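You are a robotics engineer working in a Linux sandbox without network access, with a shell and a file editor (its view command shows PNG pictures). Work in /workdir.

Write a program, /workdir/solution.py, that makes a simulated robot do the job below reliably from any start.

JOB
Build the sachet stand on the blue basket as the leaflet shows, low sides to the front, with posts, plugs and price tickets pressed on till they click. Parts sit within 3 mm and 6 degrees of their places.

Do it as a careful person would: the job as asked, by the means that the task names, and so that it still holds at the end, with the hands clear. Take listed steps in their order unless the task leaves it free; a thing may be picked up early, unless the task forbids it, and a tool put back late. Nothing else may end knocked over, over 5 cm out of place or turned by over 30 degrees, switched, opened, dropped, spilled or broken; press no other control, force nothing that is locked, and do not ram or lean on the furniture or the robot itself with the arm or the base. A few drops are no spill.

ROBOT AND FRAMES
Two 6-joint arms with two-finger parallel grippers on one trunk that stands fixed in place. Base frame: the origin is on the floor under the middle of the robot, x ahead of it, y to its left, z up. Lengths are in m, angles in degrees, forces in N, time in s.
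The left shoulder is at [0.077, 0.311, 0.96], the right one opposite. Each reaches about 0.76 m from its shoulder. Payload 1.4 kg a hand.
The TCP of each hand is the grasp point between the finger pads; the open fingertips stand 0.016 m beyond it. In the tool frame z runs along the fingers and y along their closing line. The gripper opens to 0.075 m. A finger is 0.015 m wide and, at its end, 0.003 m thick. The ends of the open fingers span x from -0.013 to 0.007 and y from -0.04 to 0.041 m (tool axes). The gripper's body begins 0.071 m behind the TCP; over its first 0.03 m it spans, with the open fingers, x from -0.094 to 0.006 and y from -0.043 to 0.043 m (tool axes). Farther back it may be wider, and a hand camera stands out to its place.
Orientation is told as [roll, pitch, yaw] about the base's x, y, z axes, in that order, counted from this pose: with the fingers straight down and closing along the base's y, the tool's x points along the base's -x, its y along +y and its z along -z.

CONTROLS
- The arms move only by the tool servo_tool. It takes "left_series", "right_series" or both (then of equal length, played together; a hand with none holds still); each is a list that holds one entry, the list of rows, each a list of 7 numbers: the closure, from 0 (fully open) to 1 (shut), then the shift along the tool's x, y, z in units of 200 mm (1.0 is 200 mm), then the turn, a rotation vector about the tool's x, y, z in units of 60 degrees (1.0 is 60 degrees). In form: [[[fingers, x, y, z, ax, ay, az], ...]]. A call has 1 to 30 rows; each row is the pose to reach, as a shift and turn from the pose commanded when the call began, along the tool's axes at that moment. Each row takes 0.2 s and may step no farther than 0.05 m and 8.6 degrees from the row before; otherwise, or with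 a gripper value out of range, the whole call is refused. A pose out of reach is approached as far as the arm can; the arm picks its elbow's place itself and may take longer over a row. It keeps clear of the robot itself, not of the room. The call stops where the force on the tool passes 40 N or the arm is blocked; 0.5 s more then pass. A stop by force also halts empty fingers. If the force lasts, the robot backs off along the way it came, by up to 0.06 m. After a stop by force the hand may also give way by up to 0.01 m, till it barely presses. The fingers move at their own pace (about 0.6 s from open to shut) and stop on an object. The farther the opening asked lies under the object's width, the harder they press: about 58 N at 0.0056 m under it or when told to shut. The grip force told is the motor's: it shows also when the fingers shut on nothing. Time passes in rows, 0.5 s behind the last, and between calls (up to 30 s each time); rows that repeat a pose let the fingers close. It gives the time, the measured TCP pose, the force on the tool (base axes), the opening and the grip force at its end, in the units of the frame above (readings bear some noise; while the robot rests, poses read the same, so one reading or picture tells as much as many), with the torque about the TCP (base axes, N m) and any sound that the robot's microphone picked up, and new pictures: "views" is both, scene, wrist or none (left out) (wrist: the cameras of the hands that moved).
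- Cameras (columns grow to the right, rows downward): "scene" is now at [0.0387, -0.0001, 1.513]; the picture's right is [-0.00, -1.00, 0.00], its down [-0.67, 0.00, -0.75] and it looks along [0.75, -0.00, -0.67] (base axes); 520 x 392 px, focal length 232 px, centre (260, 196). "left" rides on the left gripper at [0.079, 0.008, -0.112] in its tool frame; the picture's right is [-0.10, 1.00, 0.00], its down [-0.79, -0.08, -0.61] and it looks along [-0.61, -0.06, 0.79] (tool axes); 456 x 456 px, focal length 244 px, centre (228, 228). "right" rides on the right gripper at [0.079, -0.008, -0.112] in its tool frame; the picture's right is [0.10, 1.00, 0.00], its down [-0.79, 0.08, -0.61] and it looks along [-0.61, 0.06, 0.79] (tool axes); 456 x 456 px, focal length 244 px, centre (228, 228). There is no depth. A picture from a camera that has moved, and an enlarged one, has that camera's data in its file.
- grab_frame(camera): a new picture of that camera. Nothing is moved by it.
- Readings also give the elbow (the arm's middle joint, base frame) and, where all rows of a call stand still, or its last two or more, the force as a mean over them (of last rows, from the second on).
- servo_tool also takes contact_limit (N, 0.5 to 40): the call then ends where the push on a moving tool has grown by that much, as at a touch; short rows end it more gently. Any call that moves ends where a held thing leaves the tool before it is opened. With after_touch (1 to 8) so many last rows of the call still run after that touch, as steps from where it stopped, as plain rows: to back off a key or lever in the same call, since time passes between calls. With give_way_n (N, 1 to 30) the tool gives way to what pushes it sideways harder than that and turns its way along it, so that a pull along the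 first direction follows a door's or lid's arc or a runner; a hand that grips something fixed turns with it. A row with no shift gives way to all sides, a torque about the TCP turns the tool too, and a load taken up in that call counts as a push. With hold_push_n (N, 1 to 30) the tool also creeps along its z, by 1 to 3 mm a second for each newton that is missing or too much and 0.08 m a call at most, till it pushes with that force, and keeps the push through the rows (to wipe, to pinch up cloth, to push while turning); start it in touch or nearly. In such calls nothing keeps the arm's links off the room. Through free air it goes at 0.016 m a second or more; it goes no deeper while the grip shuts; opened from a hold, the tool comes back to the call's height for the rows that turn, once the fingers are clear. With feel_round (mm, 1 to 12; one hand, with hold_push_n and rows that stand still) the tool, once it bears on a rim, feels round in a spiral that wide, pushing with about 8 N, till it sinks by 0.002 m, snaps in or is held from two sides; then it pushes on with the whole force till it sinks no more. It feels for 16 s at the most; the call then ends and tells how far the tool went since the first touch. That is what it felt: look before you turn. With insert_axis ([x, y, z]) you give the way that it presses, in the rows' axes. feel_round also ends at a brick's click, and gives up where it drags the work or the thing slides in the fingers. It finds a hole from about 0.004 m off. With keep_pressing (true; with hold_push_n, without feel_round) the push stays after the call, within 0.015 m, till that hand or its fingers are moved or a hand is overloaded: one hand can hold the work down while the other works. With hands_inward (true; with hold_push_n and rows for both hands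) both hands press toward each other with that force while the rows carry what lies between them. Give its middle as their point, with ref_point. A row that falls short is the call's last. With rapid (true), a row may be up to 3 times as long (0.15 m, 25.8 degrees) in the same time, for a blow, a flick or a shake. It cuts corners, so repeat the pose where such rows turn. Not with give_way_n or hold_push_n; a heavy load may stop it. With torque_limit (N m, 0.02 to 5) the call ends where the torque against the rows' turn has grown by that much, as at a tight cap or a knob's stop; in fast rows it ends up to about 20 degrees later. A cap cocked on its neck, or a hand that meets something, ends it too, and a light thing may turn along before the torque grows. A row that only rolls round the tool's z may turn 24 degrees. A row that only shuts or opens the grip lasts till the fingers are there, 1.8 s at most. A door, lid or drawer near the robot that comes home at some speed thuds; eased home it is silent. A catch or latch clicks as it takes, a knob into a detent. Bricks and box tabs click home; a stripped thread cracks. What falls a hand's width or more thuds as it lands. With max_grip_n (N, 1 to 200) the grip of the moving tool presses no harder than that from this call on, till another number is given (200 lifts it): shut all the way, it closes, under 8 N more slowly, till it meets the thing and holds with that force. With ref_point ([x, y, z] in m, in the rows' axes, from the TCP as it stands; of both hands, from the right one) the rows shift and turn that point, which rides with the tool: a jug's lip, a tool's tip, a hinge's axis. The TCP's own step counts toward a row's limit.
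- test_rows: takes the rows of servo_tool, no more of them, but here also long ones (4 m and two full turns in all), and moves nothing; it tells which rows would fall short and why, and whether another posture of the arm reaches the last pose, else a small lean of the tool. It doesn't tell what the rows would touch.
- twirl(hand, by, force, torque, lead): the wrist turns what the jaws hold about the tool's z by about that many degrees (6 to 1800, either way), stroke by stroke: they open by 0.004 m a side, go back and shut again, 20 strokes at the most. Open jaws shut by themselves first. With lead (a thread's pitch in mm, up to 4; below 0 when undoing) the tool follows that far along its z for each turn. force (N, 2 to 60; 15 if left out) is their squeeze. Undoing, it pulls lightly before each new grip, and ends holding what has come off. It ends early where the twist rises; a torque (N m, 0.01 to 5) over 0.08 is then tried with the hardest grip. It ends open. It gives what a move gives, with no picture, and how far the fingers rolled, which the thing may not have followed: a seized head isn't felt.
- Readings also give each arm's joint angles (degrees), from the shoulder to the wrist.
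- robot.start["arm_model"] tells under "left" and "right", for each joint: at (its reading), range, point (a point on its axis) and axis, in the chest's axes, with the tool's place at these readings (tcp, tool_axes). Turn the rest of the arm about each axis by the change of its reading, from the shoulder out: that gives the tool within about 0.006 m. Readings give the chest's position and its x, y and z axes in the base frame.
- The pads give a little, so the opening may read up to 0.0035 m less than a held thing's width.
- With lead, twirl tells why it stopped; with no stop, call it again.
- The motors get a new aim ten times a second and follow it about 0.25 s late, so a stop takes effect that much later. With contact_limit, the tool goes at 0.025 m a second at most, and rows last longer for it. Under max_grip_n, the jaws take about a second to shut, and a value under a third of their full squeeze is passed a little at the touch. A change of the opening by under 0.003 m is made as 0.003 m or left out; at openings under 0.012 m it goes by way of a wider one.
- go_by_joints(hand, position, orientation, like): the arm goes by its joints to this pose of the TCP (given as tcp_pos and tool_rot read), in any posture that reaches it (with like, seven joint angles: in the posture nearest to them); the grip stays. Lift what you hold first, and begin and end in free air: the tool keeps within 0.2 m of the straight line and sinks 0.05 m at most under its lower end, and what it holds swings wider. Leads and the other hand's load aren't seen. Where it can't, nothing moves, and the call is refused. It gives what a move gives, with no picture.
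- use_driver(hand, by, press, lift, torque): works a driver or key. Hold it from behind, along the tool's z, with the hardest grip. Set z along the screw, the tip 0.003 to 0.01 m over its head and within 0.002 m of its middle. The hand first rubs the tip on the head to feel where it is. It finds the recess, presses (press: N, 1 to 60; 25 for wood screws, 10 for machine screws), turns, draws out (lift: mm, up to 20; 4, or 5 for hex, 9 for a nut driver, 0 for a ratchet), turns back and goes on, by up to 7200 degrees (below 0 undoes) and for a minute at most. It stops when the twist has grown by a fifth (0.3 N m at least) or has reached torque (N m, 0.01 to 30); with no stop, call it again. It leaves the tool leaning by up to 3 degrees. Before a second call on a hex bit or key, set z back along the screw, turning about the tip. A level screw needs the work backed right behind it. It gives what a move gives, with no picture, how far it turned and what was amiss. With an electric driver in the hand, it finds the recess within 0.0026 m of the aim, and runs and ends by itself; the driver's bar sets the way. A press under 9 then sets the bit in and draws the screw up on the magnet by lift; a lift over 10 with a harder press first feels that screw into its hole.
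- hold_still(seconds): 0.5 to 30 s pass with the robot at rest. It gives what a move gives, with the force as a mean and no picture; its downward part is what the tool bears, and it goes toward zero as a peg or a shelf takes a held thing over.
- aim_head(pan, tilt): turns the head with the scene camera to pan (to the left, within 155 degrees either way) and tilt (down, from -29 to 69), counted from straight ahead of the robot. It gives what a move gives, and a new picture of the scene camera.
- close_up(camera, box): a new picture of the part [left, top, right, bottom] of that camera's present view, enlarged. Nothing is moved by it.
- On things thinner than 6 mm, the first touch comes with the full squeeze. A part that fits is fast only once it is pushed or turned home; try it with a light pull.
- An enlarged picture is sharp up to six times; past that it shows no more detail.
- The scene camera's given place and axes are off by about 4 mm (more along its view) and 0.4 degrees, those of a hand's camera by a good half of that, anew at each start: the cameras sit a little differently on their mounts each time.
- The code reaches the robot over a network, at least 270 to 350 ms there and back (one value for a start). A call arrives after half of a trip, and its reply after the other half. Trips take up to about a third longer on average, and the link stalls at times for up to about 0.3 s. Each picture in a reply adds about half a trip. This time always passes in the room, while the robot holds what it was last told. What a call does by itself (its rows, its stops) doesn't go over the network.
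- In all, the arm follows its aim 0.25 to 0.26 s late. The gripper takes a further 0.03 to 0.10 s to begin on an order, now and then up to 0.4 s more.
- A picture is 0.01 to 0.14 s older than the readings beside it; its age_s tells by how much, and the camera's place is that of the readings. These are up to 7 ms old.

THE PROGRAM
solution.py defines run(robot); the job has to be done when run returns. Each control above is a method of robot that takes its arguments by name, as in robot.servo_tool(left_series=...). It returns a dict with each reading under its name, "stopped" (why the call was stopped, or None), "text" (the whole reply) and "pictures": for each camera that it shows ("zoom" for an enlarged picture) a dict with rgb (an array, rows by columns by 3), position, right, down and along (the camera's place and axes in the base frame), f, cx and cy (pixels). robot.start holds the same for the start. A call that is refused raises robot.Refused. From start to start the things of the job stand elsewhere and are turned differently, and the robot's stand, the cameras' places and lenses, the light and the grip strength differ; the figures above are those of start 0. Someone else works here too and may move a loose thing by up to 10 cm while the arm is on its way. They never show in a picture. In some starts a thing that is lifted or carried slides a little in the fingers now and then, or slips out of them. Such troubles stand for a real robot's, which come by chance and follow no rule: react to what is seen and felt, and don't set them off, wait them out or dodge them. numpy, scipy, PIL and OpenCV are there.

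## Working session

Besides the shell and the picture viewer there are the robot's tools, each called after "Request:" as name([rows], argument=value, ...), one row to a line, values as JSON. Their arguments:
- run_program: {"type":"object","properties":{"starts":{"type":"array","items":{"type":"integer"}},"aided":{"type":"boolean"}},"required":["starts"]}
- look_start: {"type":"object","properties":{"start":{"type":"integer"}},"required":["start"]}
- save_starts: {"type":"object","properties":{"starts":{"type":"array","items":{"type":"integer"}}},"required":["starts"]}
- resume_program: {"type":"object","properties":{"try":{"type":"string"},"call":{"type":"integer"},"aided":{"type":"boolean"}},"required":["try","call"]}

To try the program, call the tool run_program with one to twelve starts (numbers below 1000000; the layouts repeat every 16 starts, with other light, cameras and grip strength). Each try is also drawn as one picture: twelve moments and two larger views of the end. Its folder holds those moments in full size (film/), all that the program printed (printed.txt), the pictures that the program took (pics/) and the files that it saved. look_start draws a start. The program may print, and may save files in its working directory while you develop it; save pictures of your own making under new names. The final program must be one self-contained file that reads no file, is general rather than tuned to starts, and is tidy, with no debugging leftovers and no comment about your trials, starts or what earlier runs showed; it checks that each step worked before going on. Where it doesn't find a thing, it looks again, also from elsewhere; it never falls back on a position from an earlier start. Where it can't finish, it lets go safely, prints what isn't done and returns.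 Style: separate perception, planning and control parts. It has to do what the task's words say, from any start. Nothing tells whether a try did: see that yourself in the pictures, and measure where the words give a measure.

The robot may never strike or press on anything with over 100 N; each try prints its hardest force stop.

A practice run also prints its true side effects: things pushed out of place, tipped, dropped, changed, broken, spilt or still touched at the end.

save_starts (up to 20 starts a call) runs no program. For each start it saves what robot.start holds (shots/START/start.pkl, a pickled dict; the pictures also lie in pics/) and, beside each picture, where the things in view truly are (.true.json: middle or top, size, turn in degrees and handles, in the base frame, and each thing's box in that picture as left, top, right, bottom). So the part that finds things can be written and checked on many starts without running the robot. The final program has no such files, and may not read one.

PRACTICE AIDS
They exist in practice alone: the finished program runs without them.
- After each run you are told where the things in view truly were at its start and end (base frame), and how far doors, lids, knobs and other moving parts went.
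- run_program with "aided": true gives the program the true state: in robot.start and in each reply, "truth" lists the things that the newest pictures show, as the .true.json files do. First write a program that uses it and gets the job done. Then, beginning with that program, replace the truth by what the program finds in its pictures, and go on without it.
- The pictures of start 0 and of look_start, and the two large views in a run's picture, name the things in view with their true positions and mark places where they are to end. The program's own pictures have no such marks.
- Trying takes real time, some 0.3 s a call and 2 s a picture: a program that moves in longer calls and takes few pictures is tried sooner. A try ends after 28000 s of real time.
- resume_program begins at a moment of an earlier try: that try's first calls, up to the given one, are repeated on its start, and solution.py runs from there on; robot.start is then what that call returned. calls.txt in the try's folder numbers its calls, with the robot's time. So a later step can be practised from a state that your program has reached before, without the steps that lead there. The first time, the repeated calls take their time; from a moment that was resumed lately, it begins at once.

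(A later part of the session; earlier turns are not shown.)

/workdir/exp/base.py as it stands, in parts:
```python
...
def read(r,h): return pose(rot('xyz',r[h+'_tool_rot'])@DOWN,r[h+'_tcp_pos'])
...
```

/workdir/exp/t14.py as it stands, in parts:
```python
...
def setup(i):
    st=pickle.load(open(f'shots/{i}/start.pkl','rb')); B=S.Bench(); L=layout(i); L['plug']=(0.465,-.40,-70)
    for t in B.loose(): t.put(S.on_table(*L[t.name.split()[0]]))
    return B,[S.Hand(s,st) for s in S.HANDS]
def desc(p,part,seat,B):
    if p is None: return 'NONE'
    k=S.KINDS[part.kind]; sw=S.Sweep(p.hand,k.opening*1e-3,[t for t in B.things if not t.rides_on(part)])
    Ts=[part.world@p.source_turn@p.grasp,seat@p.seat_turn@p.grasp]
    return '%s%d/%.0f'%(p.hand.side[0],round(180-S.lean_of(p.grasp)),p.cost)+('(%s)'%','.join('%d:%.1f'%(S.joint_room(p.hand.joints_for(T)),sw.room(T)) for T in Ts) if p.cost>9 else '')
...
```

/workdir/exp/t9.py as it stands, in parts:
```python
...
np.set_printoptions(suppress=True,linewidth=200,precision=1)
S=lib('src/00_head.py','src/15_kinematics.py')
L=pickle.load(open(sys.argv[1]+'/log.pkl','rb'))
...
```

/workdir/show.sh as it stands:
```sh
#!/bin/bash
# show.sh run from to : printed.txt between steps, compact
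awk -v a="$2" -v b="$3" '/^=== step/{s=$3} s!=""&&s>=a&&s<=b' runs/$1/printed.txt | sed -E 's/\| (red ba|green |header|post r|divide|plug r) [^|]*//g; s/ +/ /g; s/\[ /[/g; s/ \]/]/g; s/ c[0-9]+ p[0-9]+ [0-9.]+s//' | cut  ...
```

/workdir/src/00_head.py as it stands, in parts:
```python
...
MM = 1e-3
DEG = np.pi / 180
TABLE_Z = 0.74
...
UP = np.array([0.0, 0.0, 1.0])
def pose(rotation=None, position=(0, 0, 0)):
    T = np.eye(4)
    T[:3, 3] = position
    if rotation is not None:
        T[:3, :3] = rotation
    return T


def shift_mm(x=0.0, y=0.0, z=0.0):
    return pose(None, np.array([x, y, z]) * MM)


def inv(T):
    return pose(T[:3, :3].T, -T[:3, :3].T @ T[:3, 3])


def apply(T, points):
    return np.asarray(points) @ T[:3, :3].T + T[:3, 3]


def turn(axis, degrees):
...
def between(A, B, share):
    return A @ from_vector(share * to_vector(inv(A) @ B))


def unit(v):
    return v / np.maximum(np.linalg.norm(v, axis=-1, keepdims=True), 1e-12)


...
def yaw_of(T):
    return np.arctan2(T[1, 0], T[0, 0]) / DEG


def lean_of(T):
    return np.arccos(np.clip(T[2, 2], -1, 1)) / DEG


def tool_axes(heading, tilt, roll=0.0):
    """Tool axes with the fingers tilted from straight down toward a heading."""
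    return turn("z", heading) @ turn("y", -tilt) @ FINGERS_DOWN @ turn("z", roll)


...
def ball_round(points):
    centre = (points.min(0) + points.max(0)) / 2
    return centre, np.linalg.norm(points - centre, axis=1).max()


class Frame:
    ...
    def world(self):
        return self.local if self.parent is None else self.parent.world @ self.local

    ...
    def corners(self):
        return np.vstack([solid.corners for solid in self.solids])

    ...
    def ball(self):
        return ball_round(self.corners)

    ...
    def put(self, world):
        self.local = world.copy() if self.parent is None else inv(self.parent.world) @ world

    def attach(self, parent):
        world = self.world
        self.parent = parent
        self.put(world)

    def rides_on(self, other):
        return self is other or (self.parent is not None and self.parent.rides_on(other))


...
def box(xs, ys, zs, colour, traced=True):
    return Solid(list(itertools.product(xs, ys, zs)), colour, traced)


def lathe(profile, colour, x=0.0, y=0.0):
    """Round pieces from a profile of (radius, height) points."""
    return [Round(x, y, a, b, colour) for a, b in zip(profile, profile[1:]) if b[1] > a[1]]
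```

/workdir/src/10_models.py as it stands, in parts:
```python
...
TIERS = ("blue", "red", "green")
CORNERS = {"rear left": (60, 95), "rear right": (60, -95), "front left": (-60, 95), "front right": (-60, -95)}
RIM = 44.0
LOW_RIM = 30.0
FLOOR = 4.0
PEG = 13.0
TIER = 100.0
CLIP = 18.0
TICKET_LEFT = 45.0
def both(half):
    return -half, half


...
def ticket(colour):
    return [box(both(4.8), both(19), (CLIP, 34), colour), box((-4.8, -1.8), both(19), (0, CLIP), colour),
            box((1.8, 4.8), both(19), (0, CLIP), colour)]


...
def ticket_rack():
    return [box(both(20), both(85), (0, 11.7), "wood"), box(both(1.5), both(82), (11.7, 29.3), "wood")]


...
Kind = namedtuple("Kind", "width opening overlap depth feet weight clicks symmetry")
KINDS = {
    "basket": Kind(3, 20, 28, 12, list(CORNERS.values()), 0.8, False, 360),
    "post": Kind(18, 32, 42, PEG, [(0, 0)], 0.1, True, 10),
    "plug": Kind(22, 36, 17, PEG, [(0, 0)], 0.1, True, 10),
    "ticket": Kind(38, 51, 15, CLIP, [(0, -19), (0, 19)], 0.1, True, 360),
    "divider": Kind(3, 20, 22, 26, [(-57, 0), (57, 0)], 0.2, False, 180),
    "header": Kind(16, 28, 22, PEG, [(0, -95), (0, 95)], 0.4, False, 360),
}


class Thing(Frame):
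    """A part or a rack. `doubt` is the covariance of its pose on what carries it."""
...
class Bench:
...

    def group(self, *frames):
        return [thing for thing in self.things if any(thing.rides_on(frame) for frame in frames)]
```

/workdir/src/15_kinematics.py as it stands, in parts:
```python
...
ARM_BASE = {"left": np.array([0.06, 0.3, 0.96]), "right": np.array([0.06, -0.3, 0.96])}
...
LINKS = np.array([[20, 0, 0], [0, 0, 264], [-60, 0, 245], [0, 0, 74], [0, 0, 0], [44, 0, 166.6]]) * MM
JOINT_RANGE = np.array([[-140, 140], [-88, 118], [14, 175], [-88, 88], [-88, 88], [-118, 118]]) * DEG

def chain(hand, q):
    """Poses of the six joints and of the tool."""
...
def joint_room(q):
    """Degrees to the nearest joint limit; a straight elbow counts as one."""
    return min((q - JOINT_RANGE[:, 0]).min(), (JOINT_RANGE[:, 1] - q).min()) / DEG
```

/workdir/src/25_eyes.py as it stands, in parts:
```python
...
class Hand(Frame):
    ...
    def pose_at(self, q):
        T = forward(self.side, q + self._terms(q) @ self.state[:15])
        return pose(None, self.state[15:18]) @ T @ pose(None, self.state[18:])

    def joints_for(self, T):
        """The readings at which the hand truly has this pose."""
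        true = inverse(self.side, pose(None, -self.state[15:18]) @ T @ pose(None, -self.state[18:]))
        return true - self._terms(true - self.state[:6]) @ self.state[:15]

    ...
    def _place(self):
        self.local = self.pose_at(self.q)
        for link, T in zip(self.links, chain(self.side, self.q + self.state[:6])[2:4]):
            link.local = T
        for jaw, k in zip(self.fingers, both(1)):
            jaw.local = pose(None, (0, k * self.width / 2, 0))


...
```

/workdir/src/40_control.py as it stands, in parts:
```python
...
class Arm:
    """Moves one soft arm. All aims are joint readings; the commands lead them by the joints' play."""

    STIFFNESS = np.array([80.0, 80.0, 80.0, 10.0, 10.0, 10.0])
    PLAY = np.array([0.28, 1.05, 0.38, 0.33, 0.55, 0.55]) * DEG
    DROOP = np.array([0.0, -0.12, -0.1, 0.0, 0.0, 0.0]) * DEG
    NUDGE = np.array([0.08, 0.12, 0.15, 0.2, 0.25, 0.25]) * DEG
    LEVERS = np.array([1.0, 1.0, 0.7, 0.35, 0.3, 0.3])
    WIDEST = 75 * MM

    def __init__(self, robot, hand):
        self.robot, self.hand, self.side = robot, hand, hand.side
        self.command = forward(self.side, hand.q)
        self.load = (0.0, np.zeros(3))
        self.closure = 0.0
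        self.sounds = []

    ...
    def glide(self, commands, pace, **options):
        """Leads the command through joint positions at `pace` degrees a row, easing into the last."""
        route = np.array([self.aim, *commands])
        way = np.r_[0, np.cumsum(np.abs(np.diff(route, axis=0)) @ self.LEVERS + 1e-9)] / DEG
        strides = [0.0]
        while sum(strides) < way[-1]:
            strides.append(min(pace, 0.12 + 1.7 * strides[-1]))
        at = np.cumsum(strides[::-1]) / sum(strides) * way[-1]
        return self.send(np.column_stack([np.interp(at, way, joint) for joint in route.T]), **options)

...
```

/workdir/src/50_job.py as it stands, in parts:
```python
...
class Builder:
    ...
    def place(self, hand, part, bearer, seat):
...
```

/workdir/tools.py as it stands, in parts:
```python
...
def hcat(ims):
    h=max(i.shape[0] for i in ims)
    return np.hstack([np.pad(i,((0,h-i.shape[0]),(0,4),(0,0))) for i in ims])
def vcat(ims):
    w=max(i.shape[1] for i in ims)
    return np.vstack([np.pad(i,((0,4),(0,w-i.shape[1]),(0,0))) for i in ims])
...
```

```bash
cd /workdir && ls runs start0 start0/pics runs/011* | head -80; ls exp; cat exp/layouts.py; cat exp/t14.py; cat exp/t16.py; nproc; free -g
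```

```text
runs:
002_start1
003_start11
004_start11
005_start11
006_start11
007_start0
007_start10
007_start3
007_start5
008_start0
009_start0
009_start3
010_start11
011_start11

runs/011_start11:
calls.txt
film
film.png
fit001.jpg
fit002.jpg
fit003.jpg
fit004.jpg
fit005.jpg
fit006.jpg
fit007.jpg
fit008.jpg
fit009.jpg
fit010.jpg
fit011.jpg
fit012.jpg
fit013.jpg
fit014.jpg
fit015.jpg
fit016.jpg
fit017.jpg
fit018.jpg
fit019.jpg
fit020.jpg
fit021.jpg
fit022.jpg
fit023.jpg
fit024.jpg
fit025.jpg
fit026.jpg
fit027.jpg
fit028.jpg
fit029.jpg
fit030.jpg
fit031.jpg
fit032.jpg
fit033.jpg
fit034.jpg
fit035.jpg
fit036.jpg
fit037.jpg
fit038.jpg
fit039.jpg
fit040.jpg
fit041.jpg
fit042.jpg
fit043.jpg
fit044.jpg
fit045.jpg
fit046.jpg
fit047.jpg
fit048.jpg
fit049.jpg
fit050.jpg
log.pkl
pics
printed.txt
solution.py

start0:
pics

start0/pics:
000_left.json
ba.py
base.py
d5.pkl
e1.py
e2.py
e3.py
e4.py
e5.py
jl.py
layouts.py
opt.py
t1.py
t10.py
t11.py
t12.py
t13.py
t14.py
t15.py
t16.py
t2.py
t3.py
t4.py
t5.py
t6.py
t7.py
t8.py
t9.py
w11.pkl
from tools import *
import collections
def layout(i):
    T={}
    for c in ['scene','left','right']:
        for t in json.load(open(f'shots/{i}/pics/000_{c}.true.json'))['things']: T[(t['name'],tuple(t['centre']))]=t
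    g=collections.defaultdict(list)
    for (n,c),t in T.items(): g[n].append(list(c[:2])+[t['yaw']+90])
    m={n:np.mean(v,0) for n,v in g.items()}
    def off(a,dx,dy): c,s=np.cos(a[2]/57.3),np.sin(a[2]/57.3); return a+[c*dx-s*dy,s*dx+c*dy,0]
    return dict(blue=m['blue basket'],red=m['red basket'],green=m['green basket'],header=m['header sign'],post=off(m['blue post'],.022,0),ticket=(m['blue price ticket']+m['red price ticket'])/2,divider=off(np.array(max(g['basket divider'],key=lambda a:a[1])),0,-.04))
from layouts import *
import sys
S=lib(*sorted(glob.glob('src/[0123]*.py')))
def setup(i):
    st=pickle.load(open(f'shots/{i}/start.pkl','rb')); B=S.Bench(); L=layout(i); L['plug']=(0.465,-.40,-70)
    for t in B.loose(): t.put(S.on_table(*L[t.name.split()[0]]))
    return B,[S.Hand(s,st) for s in S.HANDS]
def desc(p,part,seat,B):
    if p is None: return 'NONE'
    k=S.KINDS[part.kind]; sw=S.Sweep(p.hand,k.opening*1e-3,[t for t in B.things if not t.rides_on(part)])
    Ts=[part.world@p.source_turn@p.grasp,seat@p.seat_turn@p.grasp]
    return '%s%d/%.0f'%(p.hand.side[0],round(180-S.lean_of(p.grasp)),p.cost)+('(%s)'%','.join('%d:%.1f'%(S.joint_room(p.hand.joints_for(T)),sw.room(T)) for T in Ts) if p.cost>9 else '')
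if __name__=='__main__':
  for i in range(16):
    B,H=setup(i); out=[]; t0=time.time()
    for kind,col,car,at in S.leaflet_steps():
        c=B.baskets[car]; seat=c.world@S.shift_mm(*at)
        ps=sorted([t for t in B.things if t.kind==kind and t.colour==col and not t.rides_on(B.stand)],key=lambda t:t.world[1,3])
        part=ps[0]; p=S.plan_move(part,seat,H,B.things); out.append(kind[:2]+':'+desc(p,part,seat,B))
        part.attach(c); part.put(seat)
    print(i,'%.0fs'%(time.time()-t0),' '.join(out),flush=True)
from t14 import *
def grasps():
    for end in(-1,1):
        for hd in range(0,71,10):
            for tilt in(56,60,64,68,71):
                a=hd/57.3; bey=max(4,16+1-(8*np.sin(a)-1.8)/np.cos(a)-3)
                yield end,hd,tilt,S.pinch((0,95*end,55),-hd*end,tilt,bey)
for i in range(16):
    B,H=setup(i)
    for kind,col,car,at in S.leaflet_steps():
        part=[t for t in B.things if t.kind==kind and t.colour==col and not t.rides_on(B.stand)][0]
        if kind=='header': break
        part.attach(B.baskets[car]); part.local=S.shift_mm(*at)
    W0=B.stand.world.copy(); res=[]
    sh=sorted([(x,y) for x in range(-60,1,15) for y in range(-195,196,15)],key=lambda v:np.hypot(*v))
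    others=[t for t in B.things if not t.rides_on(B.stand)]
    sh=[s for s in sh if S.clearance(S.apply(S.shift_mm(*s,10)@W0,B.stand.skin),others).min()>.004]
    for h in H:
        sw=S.Sweep(h,.028,B.group(B.stand)); sw0=S.Sweep(h,.028,[t for t in others if t is not part]); best={}
        for end,hd,tilt,g in grasps():
            T=part.world@g; r=S.joint_room(h.joints_for(T))
            if r<12 or sw0.room(T)<.4: continue
            for s in sh:
                B.stand.put(S.shift_mm(*s)@W0)
                if sw.room(T)>.4:
                    for key,ok in(('any',1),('good',hd>=30 and r>20)):
                        if ok: best[key]=min(best.get(key,(999,)),(round(np.hypot(*s)),s,'RL'[end>0],hd,tilt,round(r)))
                    break
        res.append(h.side[0]+str({k:v[1:] for k,v in best.items()}).replace(' ','').replace("'",''))
    print(i,*res,flush=True)
2
               total        used        free      shared  buff/cache   available
Mem:               3           0           3           0           0           3
Swap:              0           0           0
```

View /workdir/start0/pics/000_scene.png

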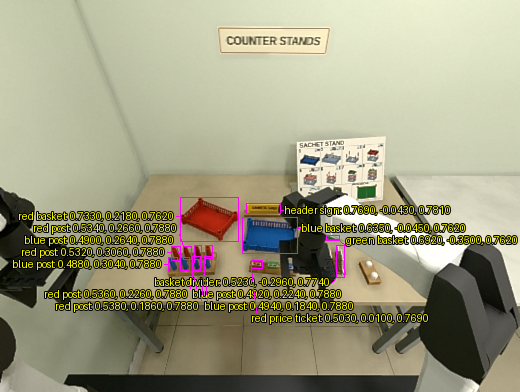

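```bash
cd /workdir && ./show.sh 011_start11 0 2 | head -90; tail -5 runs/011_start11/printed.txt | cut -c1-200
```

```text
=== step 0 blue ticket call 19 time 62.4
right tilt 24.0
 route 2 room 2.67
 fit016 0.84/552 | right [-2.2 -4.2 -0.1][0.6 0.3 -0.2] | blue b 0.97/115 0.1 | ticket 0.80/186 0.4 
 settle True 4 [0.17 -1.56 0.43] [-0.02 0.33 0.16]
 fit017 0.82/467 | right [-0.1 0.1 -0.1][-0. -0.1 0.] | blue b 1.00/68 0.1 | ticket 0.78/205 0.1 
 settle True 4 [-0.32 0.57 -0.52] [-0.03 -0.23 -0.12]
 width 0.037
 fit018 0.81/436 | right [0.1 -0.1 0.][-0. 0. 0.] | blue b 0.98/60 0.1 | ticket 0.77/165 0.2 | grip [-0.1 0. -0.2][0. -0.2 -0.] 0.58/22
 fit019 0.80/1406 | right [0.4 -0.2 1.7][0. 0.1 -0.] | blue b 0.87/379 0.2 | ticket 0.79/503 0.4 | grip [-0.6 -0. 0.][-0.1 1.3 -0.1] 0.67/88
 route 2 room 2.09
 fit020 0.86/395 | right [-0.6 0.5 -0.2][0. 0.1 -0.1] | blue b 0.85/178 0.2 | ticket 0.97/35 0.2 | grip [-0.2 0.1 0.2][-0. 0.4 -0.1] 0.62/20
 8 [-2.36 -0.64 19.87] [-0.26 0.59 0.04] [1.9 0.8 1.2] 0.037 43
 fit021 0.83/1186 | right [0.2 -0.4 0.2][0. 0.1 -0.] | blue b 0.82/529 0.2 | ticket 0.82/314 0.2 | grip [-0.1 -0. 0.3][0.1 -0.4 0.2] 0.63/54
 seen [-2.13 -1.3 19.37] [-0.28 0.28 -0.11] [1.9 0.8 1.2] 0.037 46
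 settle True 1 [0.16 -0.01 -0.28] [0.3 0.28 -0.02]
 settled [-0.02 -0.21 20.69] [-0.28 0.28 -0.11] [-6.4 -4.6 0.1] 0.037 47
 in [0.17 0.06 13.61] [-0.28 0.28 -0.11] [0.1 0. 1.3] 0.037 48
 home [1.16 0.5 4.79] [-0.12 -0.04 -0.12] [0.7 0.5 3.3] 0.037 49
 fit022 0.83/369 | right [-0.6 0.1 -0.6][-0. -0.1 0.] | blue b 0.83/148 0.9 | ticket 0.81/125 0.2 | grip [-0. 0. 0.][-0. -0. 0.] 0.07/1
 seen [0.48 0.47 5.61] [-0.09 -0.12 0.1] [0.7 0.5 3.3] 0.037 50
 press 4 [0.51 -0.38 4.4] [-0. -0.13 0.04] [-2.2 -1.6 4.8] 0.037 51
 !! call 52 ['heard: snap']
 press 8 [0.04 -0. 2.04] [-0.07 0.17 0.09] [1.9 0.4 9.7] 0.037 52
 press 12 [-0.74 -0.06 0.64] [-0.06 0.28 0.19] [-1. -0.5 14.8] 0.037 53
 press 16 [-1.85 0.34 -0.54] [-0.14 0.48 0.24] [1.2 0.5 19.3] 0.037 54
 press 20 [-4.55 -1.1 -3.67] [-0.37 1.09 0.21] [0.4 -0.6 22.1] 0.037 55
 press 24 [-6.09 -0.99 -5.95] [-0.45 1.3 0.26] [-1.8 -1.4 26.] 0.037 56
 press 28 [-8.21 -2.15 -11.67] [-0.69 1.81 0.33] [0.4 0. 28.4] 0.037 57
 relaxed [0.48 0.07 4.22] [-0.08 -0.02 0.1] [-5.9 -4.4 2.1] 0.037 58
 open [0.46 -0.14 3.32] [-0.09 -0.03 -0.] [-0.4 -0.7 1.8] 0.051 59
 fit023 0.80/1001 | right [0.8 -0.3 1.5][0.1 0.1 -0.] | blue b 0.72/424 0.2 | ticket 0.83/316 0.2
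 fit024 0.76/458 | right [0.2 -0.2 -0.2][-0.1 0. -0.1] | blue b 0.76/458 0.1 | blue t 0.72/58 3.4
 RESULT [0.09 -0.07 3.38] [0.08 0.47 0.51] [0.2 -1.6 -1.7] 0.051 63
=== step 1 white divider call 64 time 153.0
right tilt 36.0
 route 2 room 2.67
 fit025 0.88/575 | right [-1.7 3.4 -1.7][-0.5 -0.5 0.] | blue b 0.96/49 0.2 
 settle True 1 [-0.64 -0.72 -1.21] [-0.16 0.08 0.]
 fit026 0.82/582 | right [-0.4 -1. 0.4][0.1 0. 0.2] | blue b 0.72/28 0.2 
 settle True 2 [-0.76 0.33 -1.08] [0.12 0.12 0.23]
 width 0.0021
 fit027 0.79/540 | right [0.8 -0.4 0.4][0. 0.1 0.] | blue b 0.72/26 0.2 | grip [-0.8 0.1 -0.6][0.2 -0.7 -0.2] 0.60/26
 fit028 0.83/1149 | right [-0.1 0.4 -0.6][-0.1 -0. -0.1] | blue b 0.97/74 0.2 | grip [-0.2 0. -0.2][0.1 1. -0.] 0.79/99
 route 2 room 1.20
 fit029 0.82/444 | right [-0.3 -0.8 -0.1][0.1 -0. -0.1] | blue b 0.80/191 0.2 | grip [0.3 -0.1 0.2][0.1 -0.7 0.1] 0.68/48
 8 [-0.27 1.18 34.55] [0.16 -0.07 0.1] [0.6 -0.6 1.3] 0.0021 84
 fit030 0.85/953 | right [0.2 -0.2 -0.][0.1 -0. 0.] | blue b 0.84/463 0.1 | ticket 0.73/37 0.2 | grip [0.1 -0. -0.1][-0.1 -0.1 0.] 0.74/89
 seen [-0.42 0.92 34.51] [0.19 -0.19 0.11] [0.6 -0.6 1.3] 0.0021 86
 settle True 6 [-0.24 0.32 0.32] [-0.06 -0.18 0.1]
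 settled [-0.07 0.42 29.34] [0.11 -0.18 -0.04] [-7.1 -4.2 0.] 0.0021 92
 in [-0.19 -0.45 19.51] [-0.22 -0.26 0.02] [-0.1 0.4 2.2] 0.0021 93
 home [-0.17 -0.31 -0.31] [-0.14 -0.38 0.08] [0.5 0.3 1.6] 0.0021 94
 relaxed [1.32 0.03 1.36] [-0. -0.69 0.01] [-0.2 -0.3 -0.7] 0.0021 95
 open [0.82 -0.41 1.67] [-0.07 -0.49 -0.06] [-0.5 -1.7 0.3] 0.0201 96
 fit031 0.85/1066 | right [1.5 0.8 1.1][-0.1 0.1 -0.1] | blue b 0.83/572 0.4 | ticket 0.76/124 0.2 
 fit032 0.84/573 | right [-0. 0.1 0.][0. 0. -0.] | blue b 0.84/573 0.0 | white 0.81/106 0.3
 RESULT [0.3 0.13 0.1] [0.06 -0.04 -0.04] [-1.2 -0.3 -2.2] 0.0201 99
=== step 2 blue post call 100 time 234.5
right tilt 44.0
 route 2 room 2.67
 fit033 0.95/431 | right [1.3 -0.7 -0.7][0.4 0.1 -0.2] | blue b 0.92/23 0.3 
 settle True 4 [-0.87 0.98 0.65] [-0.16 -0.31 0.07]
 fit034 0.88/322 | right [-1.1 2.4 -0.3][-0.3 -0.1 -0.1] | blue b 0.91/10 0.3 | ticket 0.84/27 0.3
 settle True 1 [0.58 -0.35 0.77] [0.03 -0.27 0.13]
 width 0.0168
 fit035 0.85/278 | right [-0.1 0.4 0.][-0. -0. -0.1] | blue b 1.00/12 0.2 | ticket 0.79/34 0.2 | grip [0.4 -0. 0.5][-0.1 0. 0.1] 0.55/16
 fit036 0.93/1313 | right [0.8 0.6 1.3][-0.1 0.1 -0.] | blue b 0.94/17 0.5 | ticket 0.50/8 0.3 | grip [-0.4 -0. -0.3][0.2 0.5 -0.1] 0.71/91
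 route 4 room 1.88
 fit037 0.85/395 | right [-2.4 0.2 -1.7][-0.1 -0.3 0.5] | blue b 0.88/148 0.3 | grip [-0.2 0.1 0.4][0. 0.2 -0.1] 0.49/28
 8 [0.29 0.92 21.73] [0.09 -0.06 -0.01] [0.6 -0.1 1.3] 0.0168 121
 fit038 0.83/1119 | right [0.3 -1.6 0.2][0.2 0. 0.1] | blue b 0.86/473 0.6 | grip [0.5 -0.1 -1.1][0.1 -0.6 -0.] 0.62/109
 seen [0.3 -0.94 21.88] [0.08 -0.71 -0.38] [0.6 -0.1 1.3] 0.0168 124
 settle False 7 [0.02 1.74 0.13] [-0.09 -0.11 -0.07]
 settled [0.22 1.77 16.14] [0.03 -0.11 0.11] [-0.2 -1. -2.1] 0.0168 131
 in [-0.43 1.85 7.31] [0.01 0.09 0.11] [-1.7 -1. 1.6] 0.0168 132
 home [0.15 1.74 1.73] [0.03 -0.12 0.11] [-0.9 0. 2.] 0.0168 133
 fit039 0.75/361 | right [-0.1 -0.9 -0.1][0.1 0. 0.] | blue b 0.72/126 0.6 | grip [0. -0.1 0.][0. 0. -0.] 0.30/14
 seen [0.05 -0. 1.89] [-0.13 -0.08 -0.07] [-0.9 0. 2.] 0.0168 134
 press 4 [-0.46 -0.09 -0.18] [-0.22 0.11 -0.14] [1.8 -0.7 6.3] 0.0168 135
 press 8 [-1.39 -0.1 -2.16] [-0.17 0.31 -0.07] [-2.5 -0.1 9.8] 0.0168 136
 !! call 137 ['heard: snap']
 press 12 [-3.12 -0.39 -5.5] [-0.34 0.59 0.09] [-1.6 -0.3 14.5] 0.0168 137
 press 16 [-4.86 -0.48 -8.65] [-0.38 0.99 0.09] [-0.2 -0.4 18.7] 0.0168 138
 press 20 [-7.04 -1.4 -11.99] [-0.5 1.38 0.02] [-1.8 -1.6 23.5] 0.0168 139
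 press 24 [-9.69 -1.11 -19.57] [-0.58 2.07 0.02] [1. -0.4 26.4] 0.0168 140
 !! call 141 stopped in row 7 (right hand): the arm was blocked; the commanded pose is now the measured one []
 press 28 [2.06 -0.81 -1.13] [-0.11 -1.5 -0.11] [-13.7 -2.3 5.4] 0.0168 141
{'stopped': 'stopped in row 7 (right hand): the arm was blocked; the commanded pose is now the measured one', 'time': 321.4, 'chest position': [-0.0003, 0.0, 0.96], 'chest axes': [[1.0, -0.0001, 0.0003], [0.0001, 1.0, 0.
 relaxed [2.71 0.15 -0.04] [-0.08 -1.09 -0.04] [-7.7 -2.4 1.2] 0.0168 142
    if s.done >= _LAST: raise Trouble('dev stop')
                        ^^^^^^^^^^^^^^^^^^^^^^^^^
<run_path>.Trouble: dev stop

calls 205 pics 61 real 585 s cpu 47                                                                                                                                                                     
```

```bash
cd /workdir && mkdir -p bak && cp -r src bak/src_011 && ./py - <<'EOF'
import re
def sub(f,a,b,n=1):
    s=open(f).read(); assert s.count(a)>=1,(f,a); open(f,'w').write(s.replace(a,b) if n==0 else s.replace(a,b,n))
f='src/10_models.py'
sub(f,'CLIP = 18.0','CLIP = 14.0')
sub(f,'''            box((1.8, 4.8), both(19), (0, CLIP), colour)]''','''            box((1.8, 4.8), both(19), (0, CLIP), colour), box((-5.0, -4.8), both(17), (15.2, 31.2), "white")]''')
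sub(f,'(11.7, 29.3)','(11.7, 26)')
sub(f,'''    "header": Kind(16, 28, 22, PEG, [(0, -95), (0, 95)], 0.4, False, 360),
''','''    "header": Kind(16, 28, 22, PEG, [(0, -95), (0, 95)], 0.4, False, 360),
    "corner": Kind(22, 36, 26, 0, [], 0.0, False, 10),
    "pillar": Kind(18, 32, 26, 0, [], 0.0, False, 10),
''')
sub(f,'"ticket": Kind(38, 51, 15,','"ticket": Kind(38, 51, 17,')
sub(f,'''    def group(self, *frames):
        return [thing for thing in self.things if any(thing.rides_on(frame) for frame in frames)]
''','''    def group(self, *frames):
        return [thing for thing in self.things if any(thing.rides_on(frame) for frame in frames)]

    def handles(self, basket):
        """The round pieces at a basket's front by which it can be slid: its posts, or else its corners."""
        posts = any(thing.kind == "post" and thing.parent is basket for thing in self.things)
        kind, height = ("pillar", 62) if posts else ("corner", 36)
        shape = lathe([(KINDS[kind].width / 2, z) for z in both(8)], basket.colour)
        return [Thing(kind, shape, basket, (-60, y, height)) for y in both(95)]
''')
EOF
cat > src/30_planning.py <<'EOF'
# ======================================================================================
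# Planning
# ======================================================================================

Plan = namedtuple("Plan", "cost hand grasp source_turn seat_turn")
Slide = namedtuple("Slide", "cost handle goal plan")
NO_PLAN = Plan(np.inf, None, None, None, None)
NO_SLIDE = Slide(np.inf, None, None, None)


def cheapest(options):
    return min(options, key=lambda option: option[0])


def pinch(point, heading, tilt, beyond):
    """Tool pose on a part, with `point` of the part between the pads, `beyond` mm past the TCP."""
    return pose(tool_axes(heading, tilt), np.array(point) * MM) @ shift_mm(0, 0, -beyond)


def grasps(kind):
    """Ways to hold a kind of part, each with a cost."""
    for tilt in range(20, 73, 4):
        cost = (tilt / 40) ** 2
        if kind == "post":
            yield cost, pinch((0, 0, 55), 0, tilt, 4)
        elif kind == "plug":
            yield cost, pinch((0, 0, 25), 0, tilt, 10)
        elif kind == "ticket":
            yield cost, pinch((0, 0, 28), 0, tilt, 9)
        elif kind == "divider":
            yield cost, pinch((0, 0, 44), 0, tilt, 5)
        elif kind == "basket":
            for x, y in itertools.product((0, -15, -30), both(95)):
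                yield cost - x / 15, pinch((x, y, 35), 0, tilt, 5)
        elif kind == "header":
            for end, heading in itertools.product(both(1), range(10, 71, 10)):
                free = (8 * np.sin(heading * DEG) - 1.8) / np.cos(heading * DEG)
                yield cost + (30 / heading) ** 2, pinch((0, 95 * end, 54), -heading * end, tilt, max(4, 14 - free))
        else:
            yield cost, pinch((0, 0, 0), 0, tilt, 10)


def standing_off(kind, T, mm):
    """A tool pose backed away from a grasp: upward from a part, along the fingers from a handle."""
    return shift_mm(0, 0, mm) @ T if kind.feet else T @ shift_mm(0, 0, -mm)


def clearance(points, bodies, far=0.04):
    """Distance of each point from the table and the bodies, up to `far`."""
    distance = np.minimum(points[:, 2] - TABLE_Z, far)
    centre, radius = ball_round(points)
    for body in bodies:
        T = inv(body.world)
        if np.linalg.norm(apply(T, centre) - body.ball[0]) < radius + body.ball[1] + far:
            local = apply(T, points)
            near = np.all((local > body.corners.min(0) - far) & (local < body.corners.max(0) + far), axis=1)
            if near.any():
                distance[near] = np.min([distance[near]] + [s.distance(local[near]) for s in body.solids], axis=0)
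    return distance


class Sweep:
    """A hand at some opening, with what it carries, as points that have to keep clear of bodies."""

    def __init__(self, hand, opening, obstacles, carried=()):
        self.hand, self.obstacles = hand, obstacles
        jaws = [np.vstack([jaw.skin, jaw.corners[:4] + (0, 0, 3.7 * MM)]) + (0, k * opening / 2, 0)
                for jaw, k in zip(hand.fingers, both(1))]
        rest = [apply(inv(hand.world) @ body.world, body.skin) for body in (hand, hand.camera, *carried)]
        self.points = np.vstack(jaws + rest)
        self.margins = np.minimum(3 * MM + 0.08 * np.linalg.norm(self.points, axis=1), 12 * MM)

    def room(self, T):
        """The least clearance at a tool pose, as a share of the margin wished for."""
        return (clearance(apply(T, self.points), self.obstacles) / self.margins).min()

    def passes(self, route, wanted):
        """Whether a route of joint positions keeps the wanted room, for the arm as well."""
        stations = np.vstack([np.linspace(a, b, 2 + int(np.abs(b - a) @ LEVERS / (2 * DEG)))[1:]
                              for a, b in zip(route, route[1:])])
        for q in np.random.default_rng(0).permutation(stations):
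            links = [apply(T, link.skin[::4]) for link, T in zip(self.hand.links, chain(self.hand.side, q)[2:4])]
            if (self.room(self.hand.pose_at(q)) < wanted
                    or clearance(np.vstack(links), self.obstacles).min() < 15 * MM * wanted):
                return False
        return True


def strain(hand, T):
    """Cost of a posture: it grows near the joints' limits and as the wrist turns aside."""
    q = hand.joints_for(T)
    room = joint_room(q)
    return np.inf if room < 10 else (max(50 - room, 0) / 16) ** 2 + (q[4] / (40 * DEG)) ** 2 + max(22 - room, 0) / 2


def best_turn(sweep, place, grasp, kind):
    """Cost and turn of the best among a part's like-looking turns for the hand to be at a place."""
    turns = [pose(turn("z", angle)) for angle in range(0, 360, kind.symmetry)]
    best = (np.inf, turns[0])
    for cost, k in sorted((strain(sweep.hand, place @ S @ grasp), k) for k, S in enumerate(turns)):
        if cost >= best[0]:
            break
        way = [standing_off(kind, place @ turns[k] @ grasp, mm) for mm in (0, 20, 45)]
        if joint_room(sweep.hand.joints_for(way[-1])) > 6 and sweep.room(way[0]) > 0.15:
            room = min(map(sweep.room, way))
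            if room > 0.15:
                best = cheapest([best, (cost + 8 * max(1.2 - room, 0) ** 2, turns[k])])
    return best


def plan_move(part, seat, hands, things):
    """The best hand and grasp for taking a part to a seat."""
    kind, best = KINDS[part.kind], NO_PLAN
    for hand in hands:
        sweep = Sweep(hand, kind.opening * MM, [thing for thing in things if not thing.rides_on(part)])
        on_part = Sweep(hand, kind.opening * MM, [part])
        for cost, grasp in grasps(part.kind):
            taking, source_turn = best_turn(sweep, part.world, grasp, kind) if cost < best.cost else (np.inf, None)
            if cost + taking < best.cost and on_part.room(part.world @ source_turn @ grasp) > 0.3:
                putting, seat_turn = best_turn(sweep, seat, grasp, kind)
                best = cheapest([best, Plan(cost + taking + putting, hand, grasp, source_turn, seat_turn)])
    return best


def plan_slide(basket, goal, hands, bench):
    """The best hold for sliding a basket, with all that it bears, to a goal on the table."""
    start, best = basket.world, NO_SLIDE
    others = [thing for thing in bench.things if not thing.rides_on(basket)]
    for handle, hand in itertools.product(bench.handles(basket), hands):
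        kind = KINDS[handle.kind]
        before, after = (Sweep(hand, kind.opening * MM, things) for things in (bench.things, others))
        for cost, grasp in grasps(handle.kind):
            taking, S = best_turn(before, handle.world, grasp, kind) if cost < best.cost else (np.inf, np.eye(4))
            first, last = (T @ handle.local @ S @ grasp for T in (start, goal))
            cost += taking + strain(hand, last)
            if cost < best.cost:
                room = min(map(after.room, (between(first, last, 0.5), last, standing_off(kind, last, 30))))
                cost += 8 * max(1.2 - room, 0) ** 2 if room > 0.3 else np.inf
                best = cheapest([best, Slide(cost, handle, goal, Plan(cost, hand, grasp, S, S))])
    return best


def free_places(basket, things):
    """Places on the table to which a basket can slide, with a cost, the nearest first."""
    start, others = basket.world, [thing for thing in things if not thing.rides_on(basket)]
    skin = np.vstack([apply(inv(start) @ t.world, t.skin[::3]) for t in things if t.rides_on(basket)]) + 0.01 * UP
    moves = itertools.product(range(-120, 16, 15), range(-105, 106, 15))
    for x, y in sorted(moves, key=lambda move: np.hypot(*move))[1:]:
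        way = [shift_mm(k * x, k * y) @ start for k in (0.5, 1.0)]
        if all(clearance(apply(T, skin), others).min() > 8 * MM for T in way):
            yield 3 + np.hypot(x, y) / 25, way[-1]


def plan_help(part, bearer, seat, hands, bench, limit):
    """A slide of the part's basket or of the stand after which the move costs less than `limit`."""
    options = []
    for basket in {part.root, bearer.root} & set(bench.baskets.values()):
        start = basket.world
        for cost, goal in list(free_places(basket, bench.things)):
            if cost + EASY_MOVE < min([limit] + [option[0] + 1 for option in options]):
                basket.put(goal)
                options.append((cost + plan_move(part, bearer.world @ seat, hands, bench.things).cost, basket, goal))
                basket.put(start)
    for cost, basket, goal in sorted(options, key=lambda option: option[0]):
        slide = plan_slide(basket, goal, hands, bench) if cost < limit else NO_SLIDE
        if slide.handle:
            return slide
    return NO_SLIDE


def plan_route(sweep, goal):
    """Joint positions that lead a hand to a pose with as much room as can be had, or None."""
    hand, ends = sweep.hand, (sweep.hand.world, goal)

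    def aside(T, height, back):
        home = unit((ARM_BASE[hand.side] - T[:3, 3]) * (1, 1, 0))
        return hand.joints_for(pose(None, back * home + max(height - T[2, 3], 0) * UP) @ T)

    top, first, last = max(T[2, 3] for T in ends), hand.q, hand.joints_for(goal)
    routes = [[first, last]]
    for rise, *backs in itertools.product((-0.08, 0, 0.03, 0.07, 0.13, 0.2), (0, 0.06, 0.15), (0, 0.06, 0.15)):
        vias = [aside(T, top + rise, back) for T, back in zip(ends, backs)]
        if min(map(joint_room, vias)) > 5:
            routes.append([first, *vias, last])
    routes.sort(key=lambda route: np.linalg.norm(np.diff(route, axis=0), axis=1).sum())
    most = min(1.8, *map(sweep.room, ends))
    for wanted in (most - 0.2, min(most - 0.3, 0.6)):
        route = next((route for route in routes if sweep.passes(route, wanted)), None)
        route = route or winding_route(sweep, first, last, wanted)
        if route:
            return route
    return None


def winding_route(sweep, first, last, wanted):
    """A route found by growing a random tree from each of its ends till the two meet, or None."""
    random, trees = np.random.default_rng(0), ([[first]], [[last]])

    def nearest(tree, q):
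        return min(tree, key=lambda branch: np.abs(branch[-1] - q) @ LEVERS)

    for k in range(600):
        aim = first + random.uniform() * (last - first) + random.normal(size=6) * 8 * DEG / LEVERS
        branch = nearest(trees[k % 2], aim)
        q = branch[-1] + (aim - branch[-1]) * min(1, random.uniform(4, 25) * DEG / (np.abs(aim - branch[-1]) @ LEVERS))
        if joint_room(q) > 5 and sweep.passes([branch[-1], q], wanted):
            trees[k % 2].append(branch + [q])
            head, tail = (nearest(tree, q) for tree in trees)
            if sweep.passes([head[-1], tail[-1]], wanted):
                return head + tail[::-1]
    return None


def rest_pose(side):
    return pose(tool_axes(0, 15), (0.29, 0.45 if side == "left" else -0.45, 1.0))


def leaflet_steps():
    """The leaflet's order: kind and colour of each part, the basket that bears it and its place there."""
    for below, colour in zip((None, *TIERS), TIERS):
        if below:
            yield "basket", colour, below, (0, 0, TIER)
        yield "ticket", colour, colour, (-60, TICKET_LEFT, LOW_RIM - CLIP)
        yield "divider", "white", colour, (0, 0, FLOOR)
        if colour != TIERS[-1]:
            for corner in ("rear right", "front right", "rear left", "front left"):
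                yield "post", colour, colour, (*CORNERS[corner], RIM - PEG)
    yield "header", "yellow", TIERS[-1], (60, 0, RIM - PEG)
    for corner in ("front left", "front right"):
        yield "plug", "white", TIERS[-1], (*CORNERS[corner], RIM - PEG)


EOF
./py - <<'EOF'
def sub(f,a,b,n=1):
    s=open(f).read(); assert s.count(a)>=1,(f,a); open(f,'w').write(s.replace(a,b) if n==0 else s.replace(a,b,n))
sub('src/30_planning.py','NO_SLIDE = Slide(np.inf, None, None, None)\n','NO_SLIDE = Slide(np.inf, None, None, None)\nEASY_MOVE = 6.0\n')
sub('src/15_kinematics.py','''JOINT_RANGE =''','''LEVERS = np.array([1.0, 1.0, 0.7, 0.35, 0.3, 0.3])
JOINT_RANGE =''')
sub('src/40_control.py','    LEVERS = np.array([1.0, 1.0, 0.7, 0.35, 0.3, 0.3])\n','')
sub('src/40_control.py','self.LEVERS','LEVERS')
EOF
cat > exp/t17.py <<'EOF'
from t14 import *
def route(h,B,part,Ta,Tb,w):
    h.q=h.joints_for(Ta); h.width=w; h._place(); car=B.group(h)
    t=time.time(); r=S.plan_route(S.Sweep(h,w,[x for x in B.things if x not in car],car),Tb)
    return 'route %s %.1fs'%(len(r) if r else None,time.time()-t)
for i in map(int,sys.argv[1:]):
    B,H=setup(i)
    for kind,col,car,at in S.leaflet_steps():
        c=B.baskets[car]; seat=S.shift_mm(*at)
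        part=sorted([t for t in B.things if t.kind==kind and t.colour==col and not t.rides_on(B.stand)],key=lambda t:t.world[1,3])[0]
        if kind in('basket','header'):
            t0=time.time(); p=S.plan_move(part,c.world@seat,H,B.things); o=[i,part.name,desc(p if p.hand else None,part,c.world@seat,B)]
            sl=S.plan_help(part,c,seat,H,B,p.cost)
            if sl.handle:
                b=sl.handle.parent; o+=['slide',b.name,np.round((sl.goal-b.world)[:2,3]*1e3),sl.plan.hand.side,'y%d'%(sl.handle.local[1,3]*1e3),round(180-S.lean_of(sl.plan.grasp)),'%.1f'%sl.cost]
                b.put(sl.goal); p=S.plan_move(part,c.world@seat,H,B.things); o+=[desc(p,part,c.world@seat,B)]
            if kind=='header' and p.hand: o+=['hd%d'%S.yaw_of(p.grasp@S.pose(S.turn('y',180))),'y%d'%(p.grasp[1,3]*1e3)]
            o+=['%.0fs'%(time.time()-t0)]
            if p.hand:
                h=p.hand; T=part.world@p.grasp; h.q=h.joints_for(T); h._place(); part.attach(h.grip)
                o+=[route(h,B,part,S.shift_mm(0,0,43)@T,S.shift_mm(0,0,38)@c.world@seat@p.grasp,S.KINDS[kind].width*1e-3)]
            print(*o,flush=True)
        part.attach(c); part.local=seat
EOF
cat py; (timeout 550 ./py exp/t17.py 0 1 2 3 4 5 6 7 > /tmp/a.txt 2>&1 &) ; timeout 550 ./py exp/t17.py 8 9 10 11 12 13 14 15 > /tmp/b.txt 2>&1; sleep 20; cat /tmp/a.txt /tmp/b.txt
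```

```text
#!/bin/bash
OMP_NUM_THREADS=1 OPENBLAS_NUM_THREADS=1 PYTHONPATH=/workdir:/workdir/exp:$PYTHONPATH exec python3 "$@"
0 red basket l60/16(12:0.8,67:3.3) slide red basket [-30.   0.] left y-95 32 2.0 l56/5 11s route 4 0.2s
0 green basket r48/2 1s route 4 0.2s
0 yellow header NONE 12s
1 red basket l36/7 1s route 4 0.3s
1 green basket r48/1 1s route 4 0.2s
1 yellow header NONE 20s
2 red basket l60/6 1s route 4 0.2s
2 green basket r56/3 1s route 4 0.1s
2 yellow header NONE slide blue basket [-45.  15.] left y95 68 4.0 r68/9(20:1.2,46:3.3) hd50 y-100 25s route 4 0.2s
3 red basket l40/1 1s route 4 0.4s
3 green basket r44/1 1s route 4 0.1s
3 yellow header NONE 7s
4 red basket l60/14(13:0.8,58:3.3) slide red basket [-30.   0.] left y95 56 3.1 l56/5 4s route 4 0.2s
4 green basket r44/1 1s route 4 0.2s
4 yellow header r68/14(36:0.2,45:3.3) slide blue basket [ 0. 30.] left y95 68 4.1 r68/5 hd50 y-100 14s route 4 0.2s
5 red basket l44/2 1s route 4 0.3s
5 green basket r48/2 1s route 4 0.2s
5 yellow header l72/13(35:0.2,55:3.3) slide blue basket [-15. -15.] left y95 68 4.2 l68/6 hd-50 y100 15s route 4 0.2s
6 red basket l48/2 1s route 4 0.2s
6 green basket r44/3 1s route 4 0.2s
6 yellow header NONE 20s
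7 red basket l52/3 1s route 4 0.2s
7 green basket r56/3 1s route 4 0.2s
7 yellow header NONE slide blue basket [-30.  30.] left y95 68 3.7 r72/13(28:0.4,43:3.3) hd50 y-100 24s route 4 0.2s
8 red basket l48/3 1s route 4 0.2s
8 green basket r48/2 1s route 4 0.2s
8 yellow header NONE slide blue basket [-30.  15.] left y95 68 4.3 r68/11(19:1.1,42:3.3) hd50 y-100 40s route 4 0.2s
9 red basket l52/2 1s route 4 0.2s
9 green basket r44/1 1s route 4 0.1s
9 yellow header NONE 5s
10 red basket l52/2 1s route 4 0.3s
10 green basket r44/1 1s route 4 0.2s
10 yellow header NONE slide blue basket [-30. -75.] left y95 68 3.5 l72/16(17:0.4,37:3.3) hd-50 y100 19s route 4 0.2s
11 red basket l56/4 1s route 4 0.3s
11 green basket r44/1 1s route 4 0.2s
11 yellow header NONE slide blue basket [-15.  30.] left y95 68 4.2 r68/7 hd50 y-100 24s route 4 0.2s
12 red basket l48/2 1s route 4 0.2s
12 green basket r44/1 1s route 4 0.2s
12 yellow header NONE 3s
13 red basket l52/2 1s route 4 0.2s
13 green basket r52/2 1s route 4 0.1s
13 yellow header NONE 10s
14 red basket l52/3 1s route 4 0.3s
14 green basket r48/1 1s route 4 0.2s
14 yellow header NONE 10s
15 red basket l56/3 1s route 4 0.3s
15 green basket r44/1 1s route 4 0.2s
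15 yellow header NONE slide blue basket [-30.  45.] left y95 68 4.2 r68/5 hd50 y-100 23s route 4 0.3s
```

```bash
cd /workdir && cat > exp/t18.py <<'EOF'
from t14 import *
def full(i):
    B,H=setup(i)
    for kind,col,car,at in S.leaflet_steps():
        part=[t for t in B.things if t.kind==kind and t.colour==col and not t.rides_on(B.stand)][0]
        if kind=='header': return B,H,part,B.baskets[car],S.shift_mm(*at)
        part.attach(B.baskets[car]); part.local=S.shift_mm(*at)
if __name__=='__main__':
  ims=[]
  for i in range(16):
    B,H,part,c,seat=full(i)
    oth=[t for t in B.things if not t.rides_on(B.stand)]
    o=[i,np.round(part.world[:2,3],3),round(S.yaw_of(part.world))]
    im=np.full((250,420,3),255,np.uint8)
    def px(P): return np.c_[210-P[:,1]*450-20,250-(P[:,0]-.35)*450].astype(int)
    for h in H:
        p=S.plan_move(part,c.world@seat,[h],oth)
        o+=['NONE' if not p.hand else '%s t%d hd%d y%d room%d c%.0f'%(h.side[0],round(180-S.lean_of(p.grasp)),S.yaw_of(p.grasp@S.pose(S.turn('y',180))),p.grasp[1,3]*1e3,S.joint_room(h.joints_for(part.world@p.grasp)),p.cost)]
    fp=list(S.free_places(B.stand,B.things)); o+=[len(fp)]
    for t in B.things:
        for u in px(S.apply(t.world,t.skin)): cv2.circle(im,tuple(map(int,u)),0,(90,90,90))
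    for _,T in fp: cv2.circle(im,tuple(map(int,px(T[None,:3,3])[0])),1,(0,0,255),-1)
    cv2.putText(im,str(i),(5,15),0,.5,(0,0,0)); ims.append(im); print(*o,flush=True)
  cv2.imwrite('pics/lay.png',vcat([hcat(ims[k:k+4]) for k in range(0,16,4)]))
EOF
./py exp/t18.py
```

```text
0 [ 0.769 -0.043] 0 NONE NONE 51
1 [ 0.75  -0.063] 1 NONE NONE 58
2 [ 0.775 -0.05 ] -9 NONE NONE 77
3 [ 0.759 -0.108] 6 NONE NONE 36
4 [ 0.784 -0.083] -17 NONE r t68 hd50 y-100 room36 c6 14
5 [ 0.745 -0.036] 7 l t68 hd-50 y100 room29 c6 NONE 47
6 [ 0.758 -0.05 ] 0 NONE NONE 50
7 [ 0.757 -0.055] -4 NONE NONE 49
8 [ 0.74  -0.052] 1 l t72 hd-50 y100 room19 c16 r t72 hd50 y-100 room27 c15 64
9 [ 0.763 -0.076] 8 NONE NONE 25
10 [ 0.789 -0.093] 29 l t72 hd-50 y100 room17 c16 NONE 56
11 [ 0.736 -0.07 ] -1 NONE r t68 hd50 y-100 room31 c8 47
12 [ 0.782 -0.077] 8 NONE NONE 23
13 [ 0.763 -0.063] 1 NONE NONE 41
14 [ 0.771 -0.046] 2 NONE NONE 50
15 [ 0.776 -0.077] -18 NONE r t72 hd50 y-100 room46 c12 58
```

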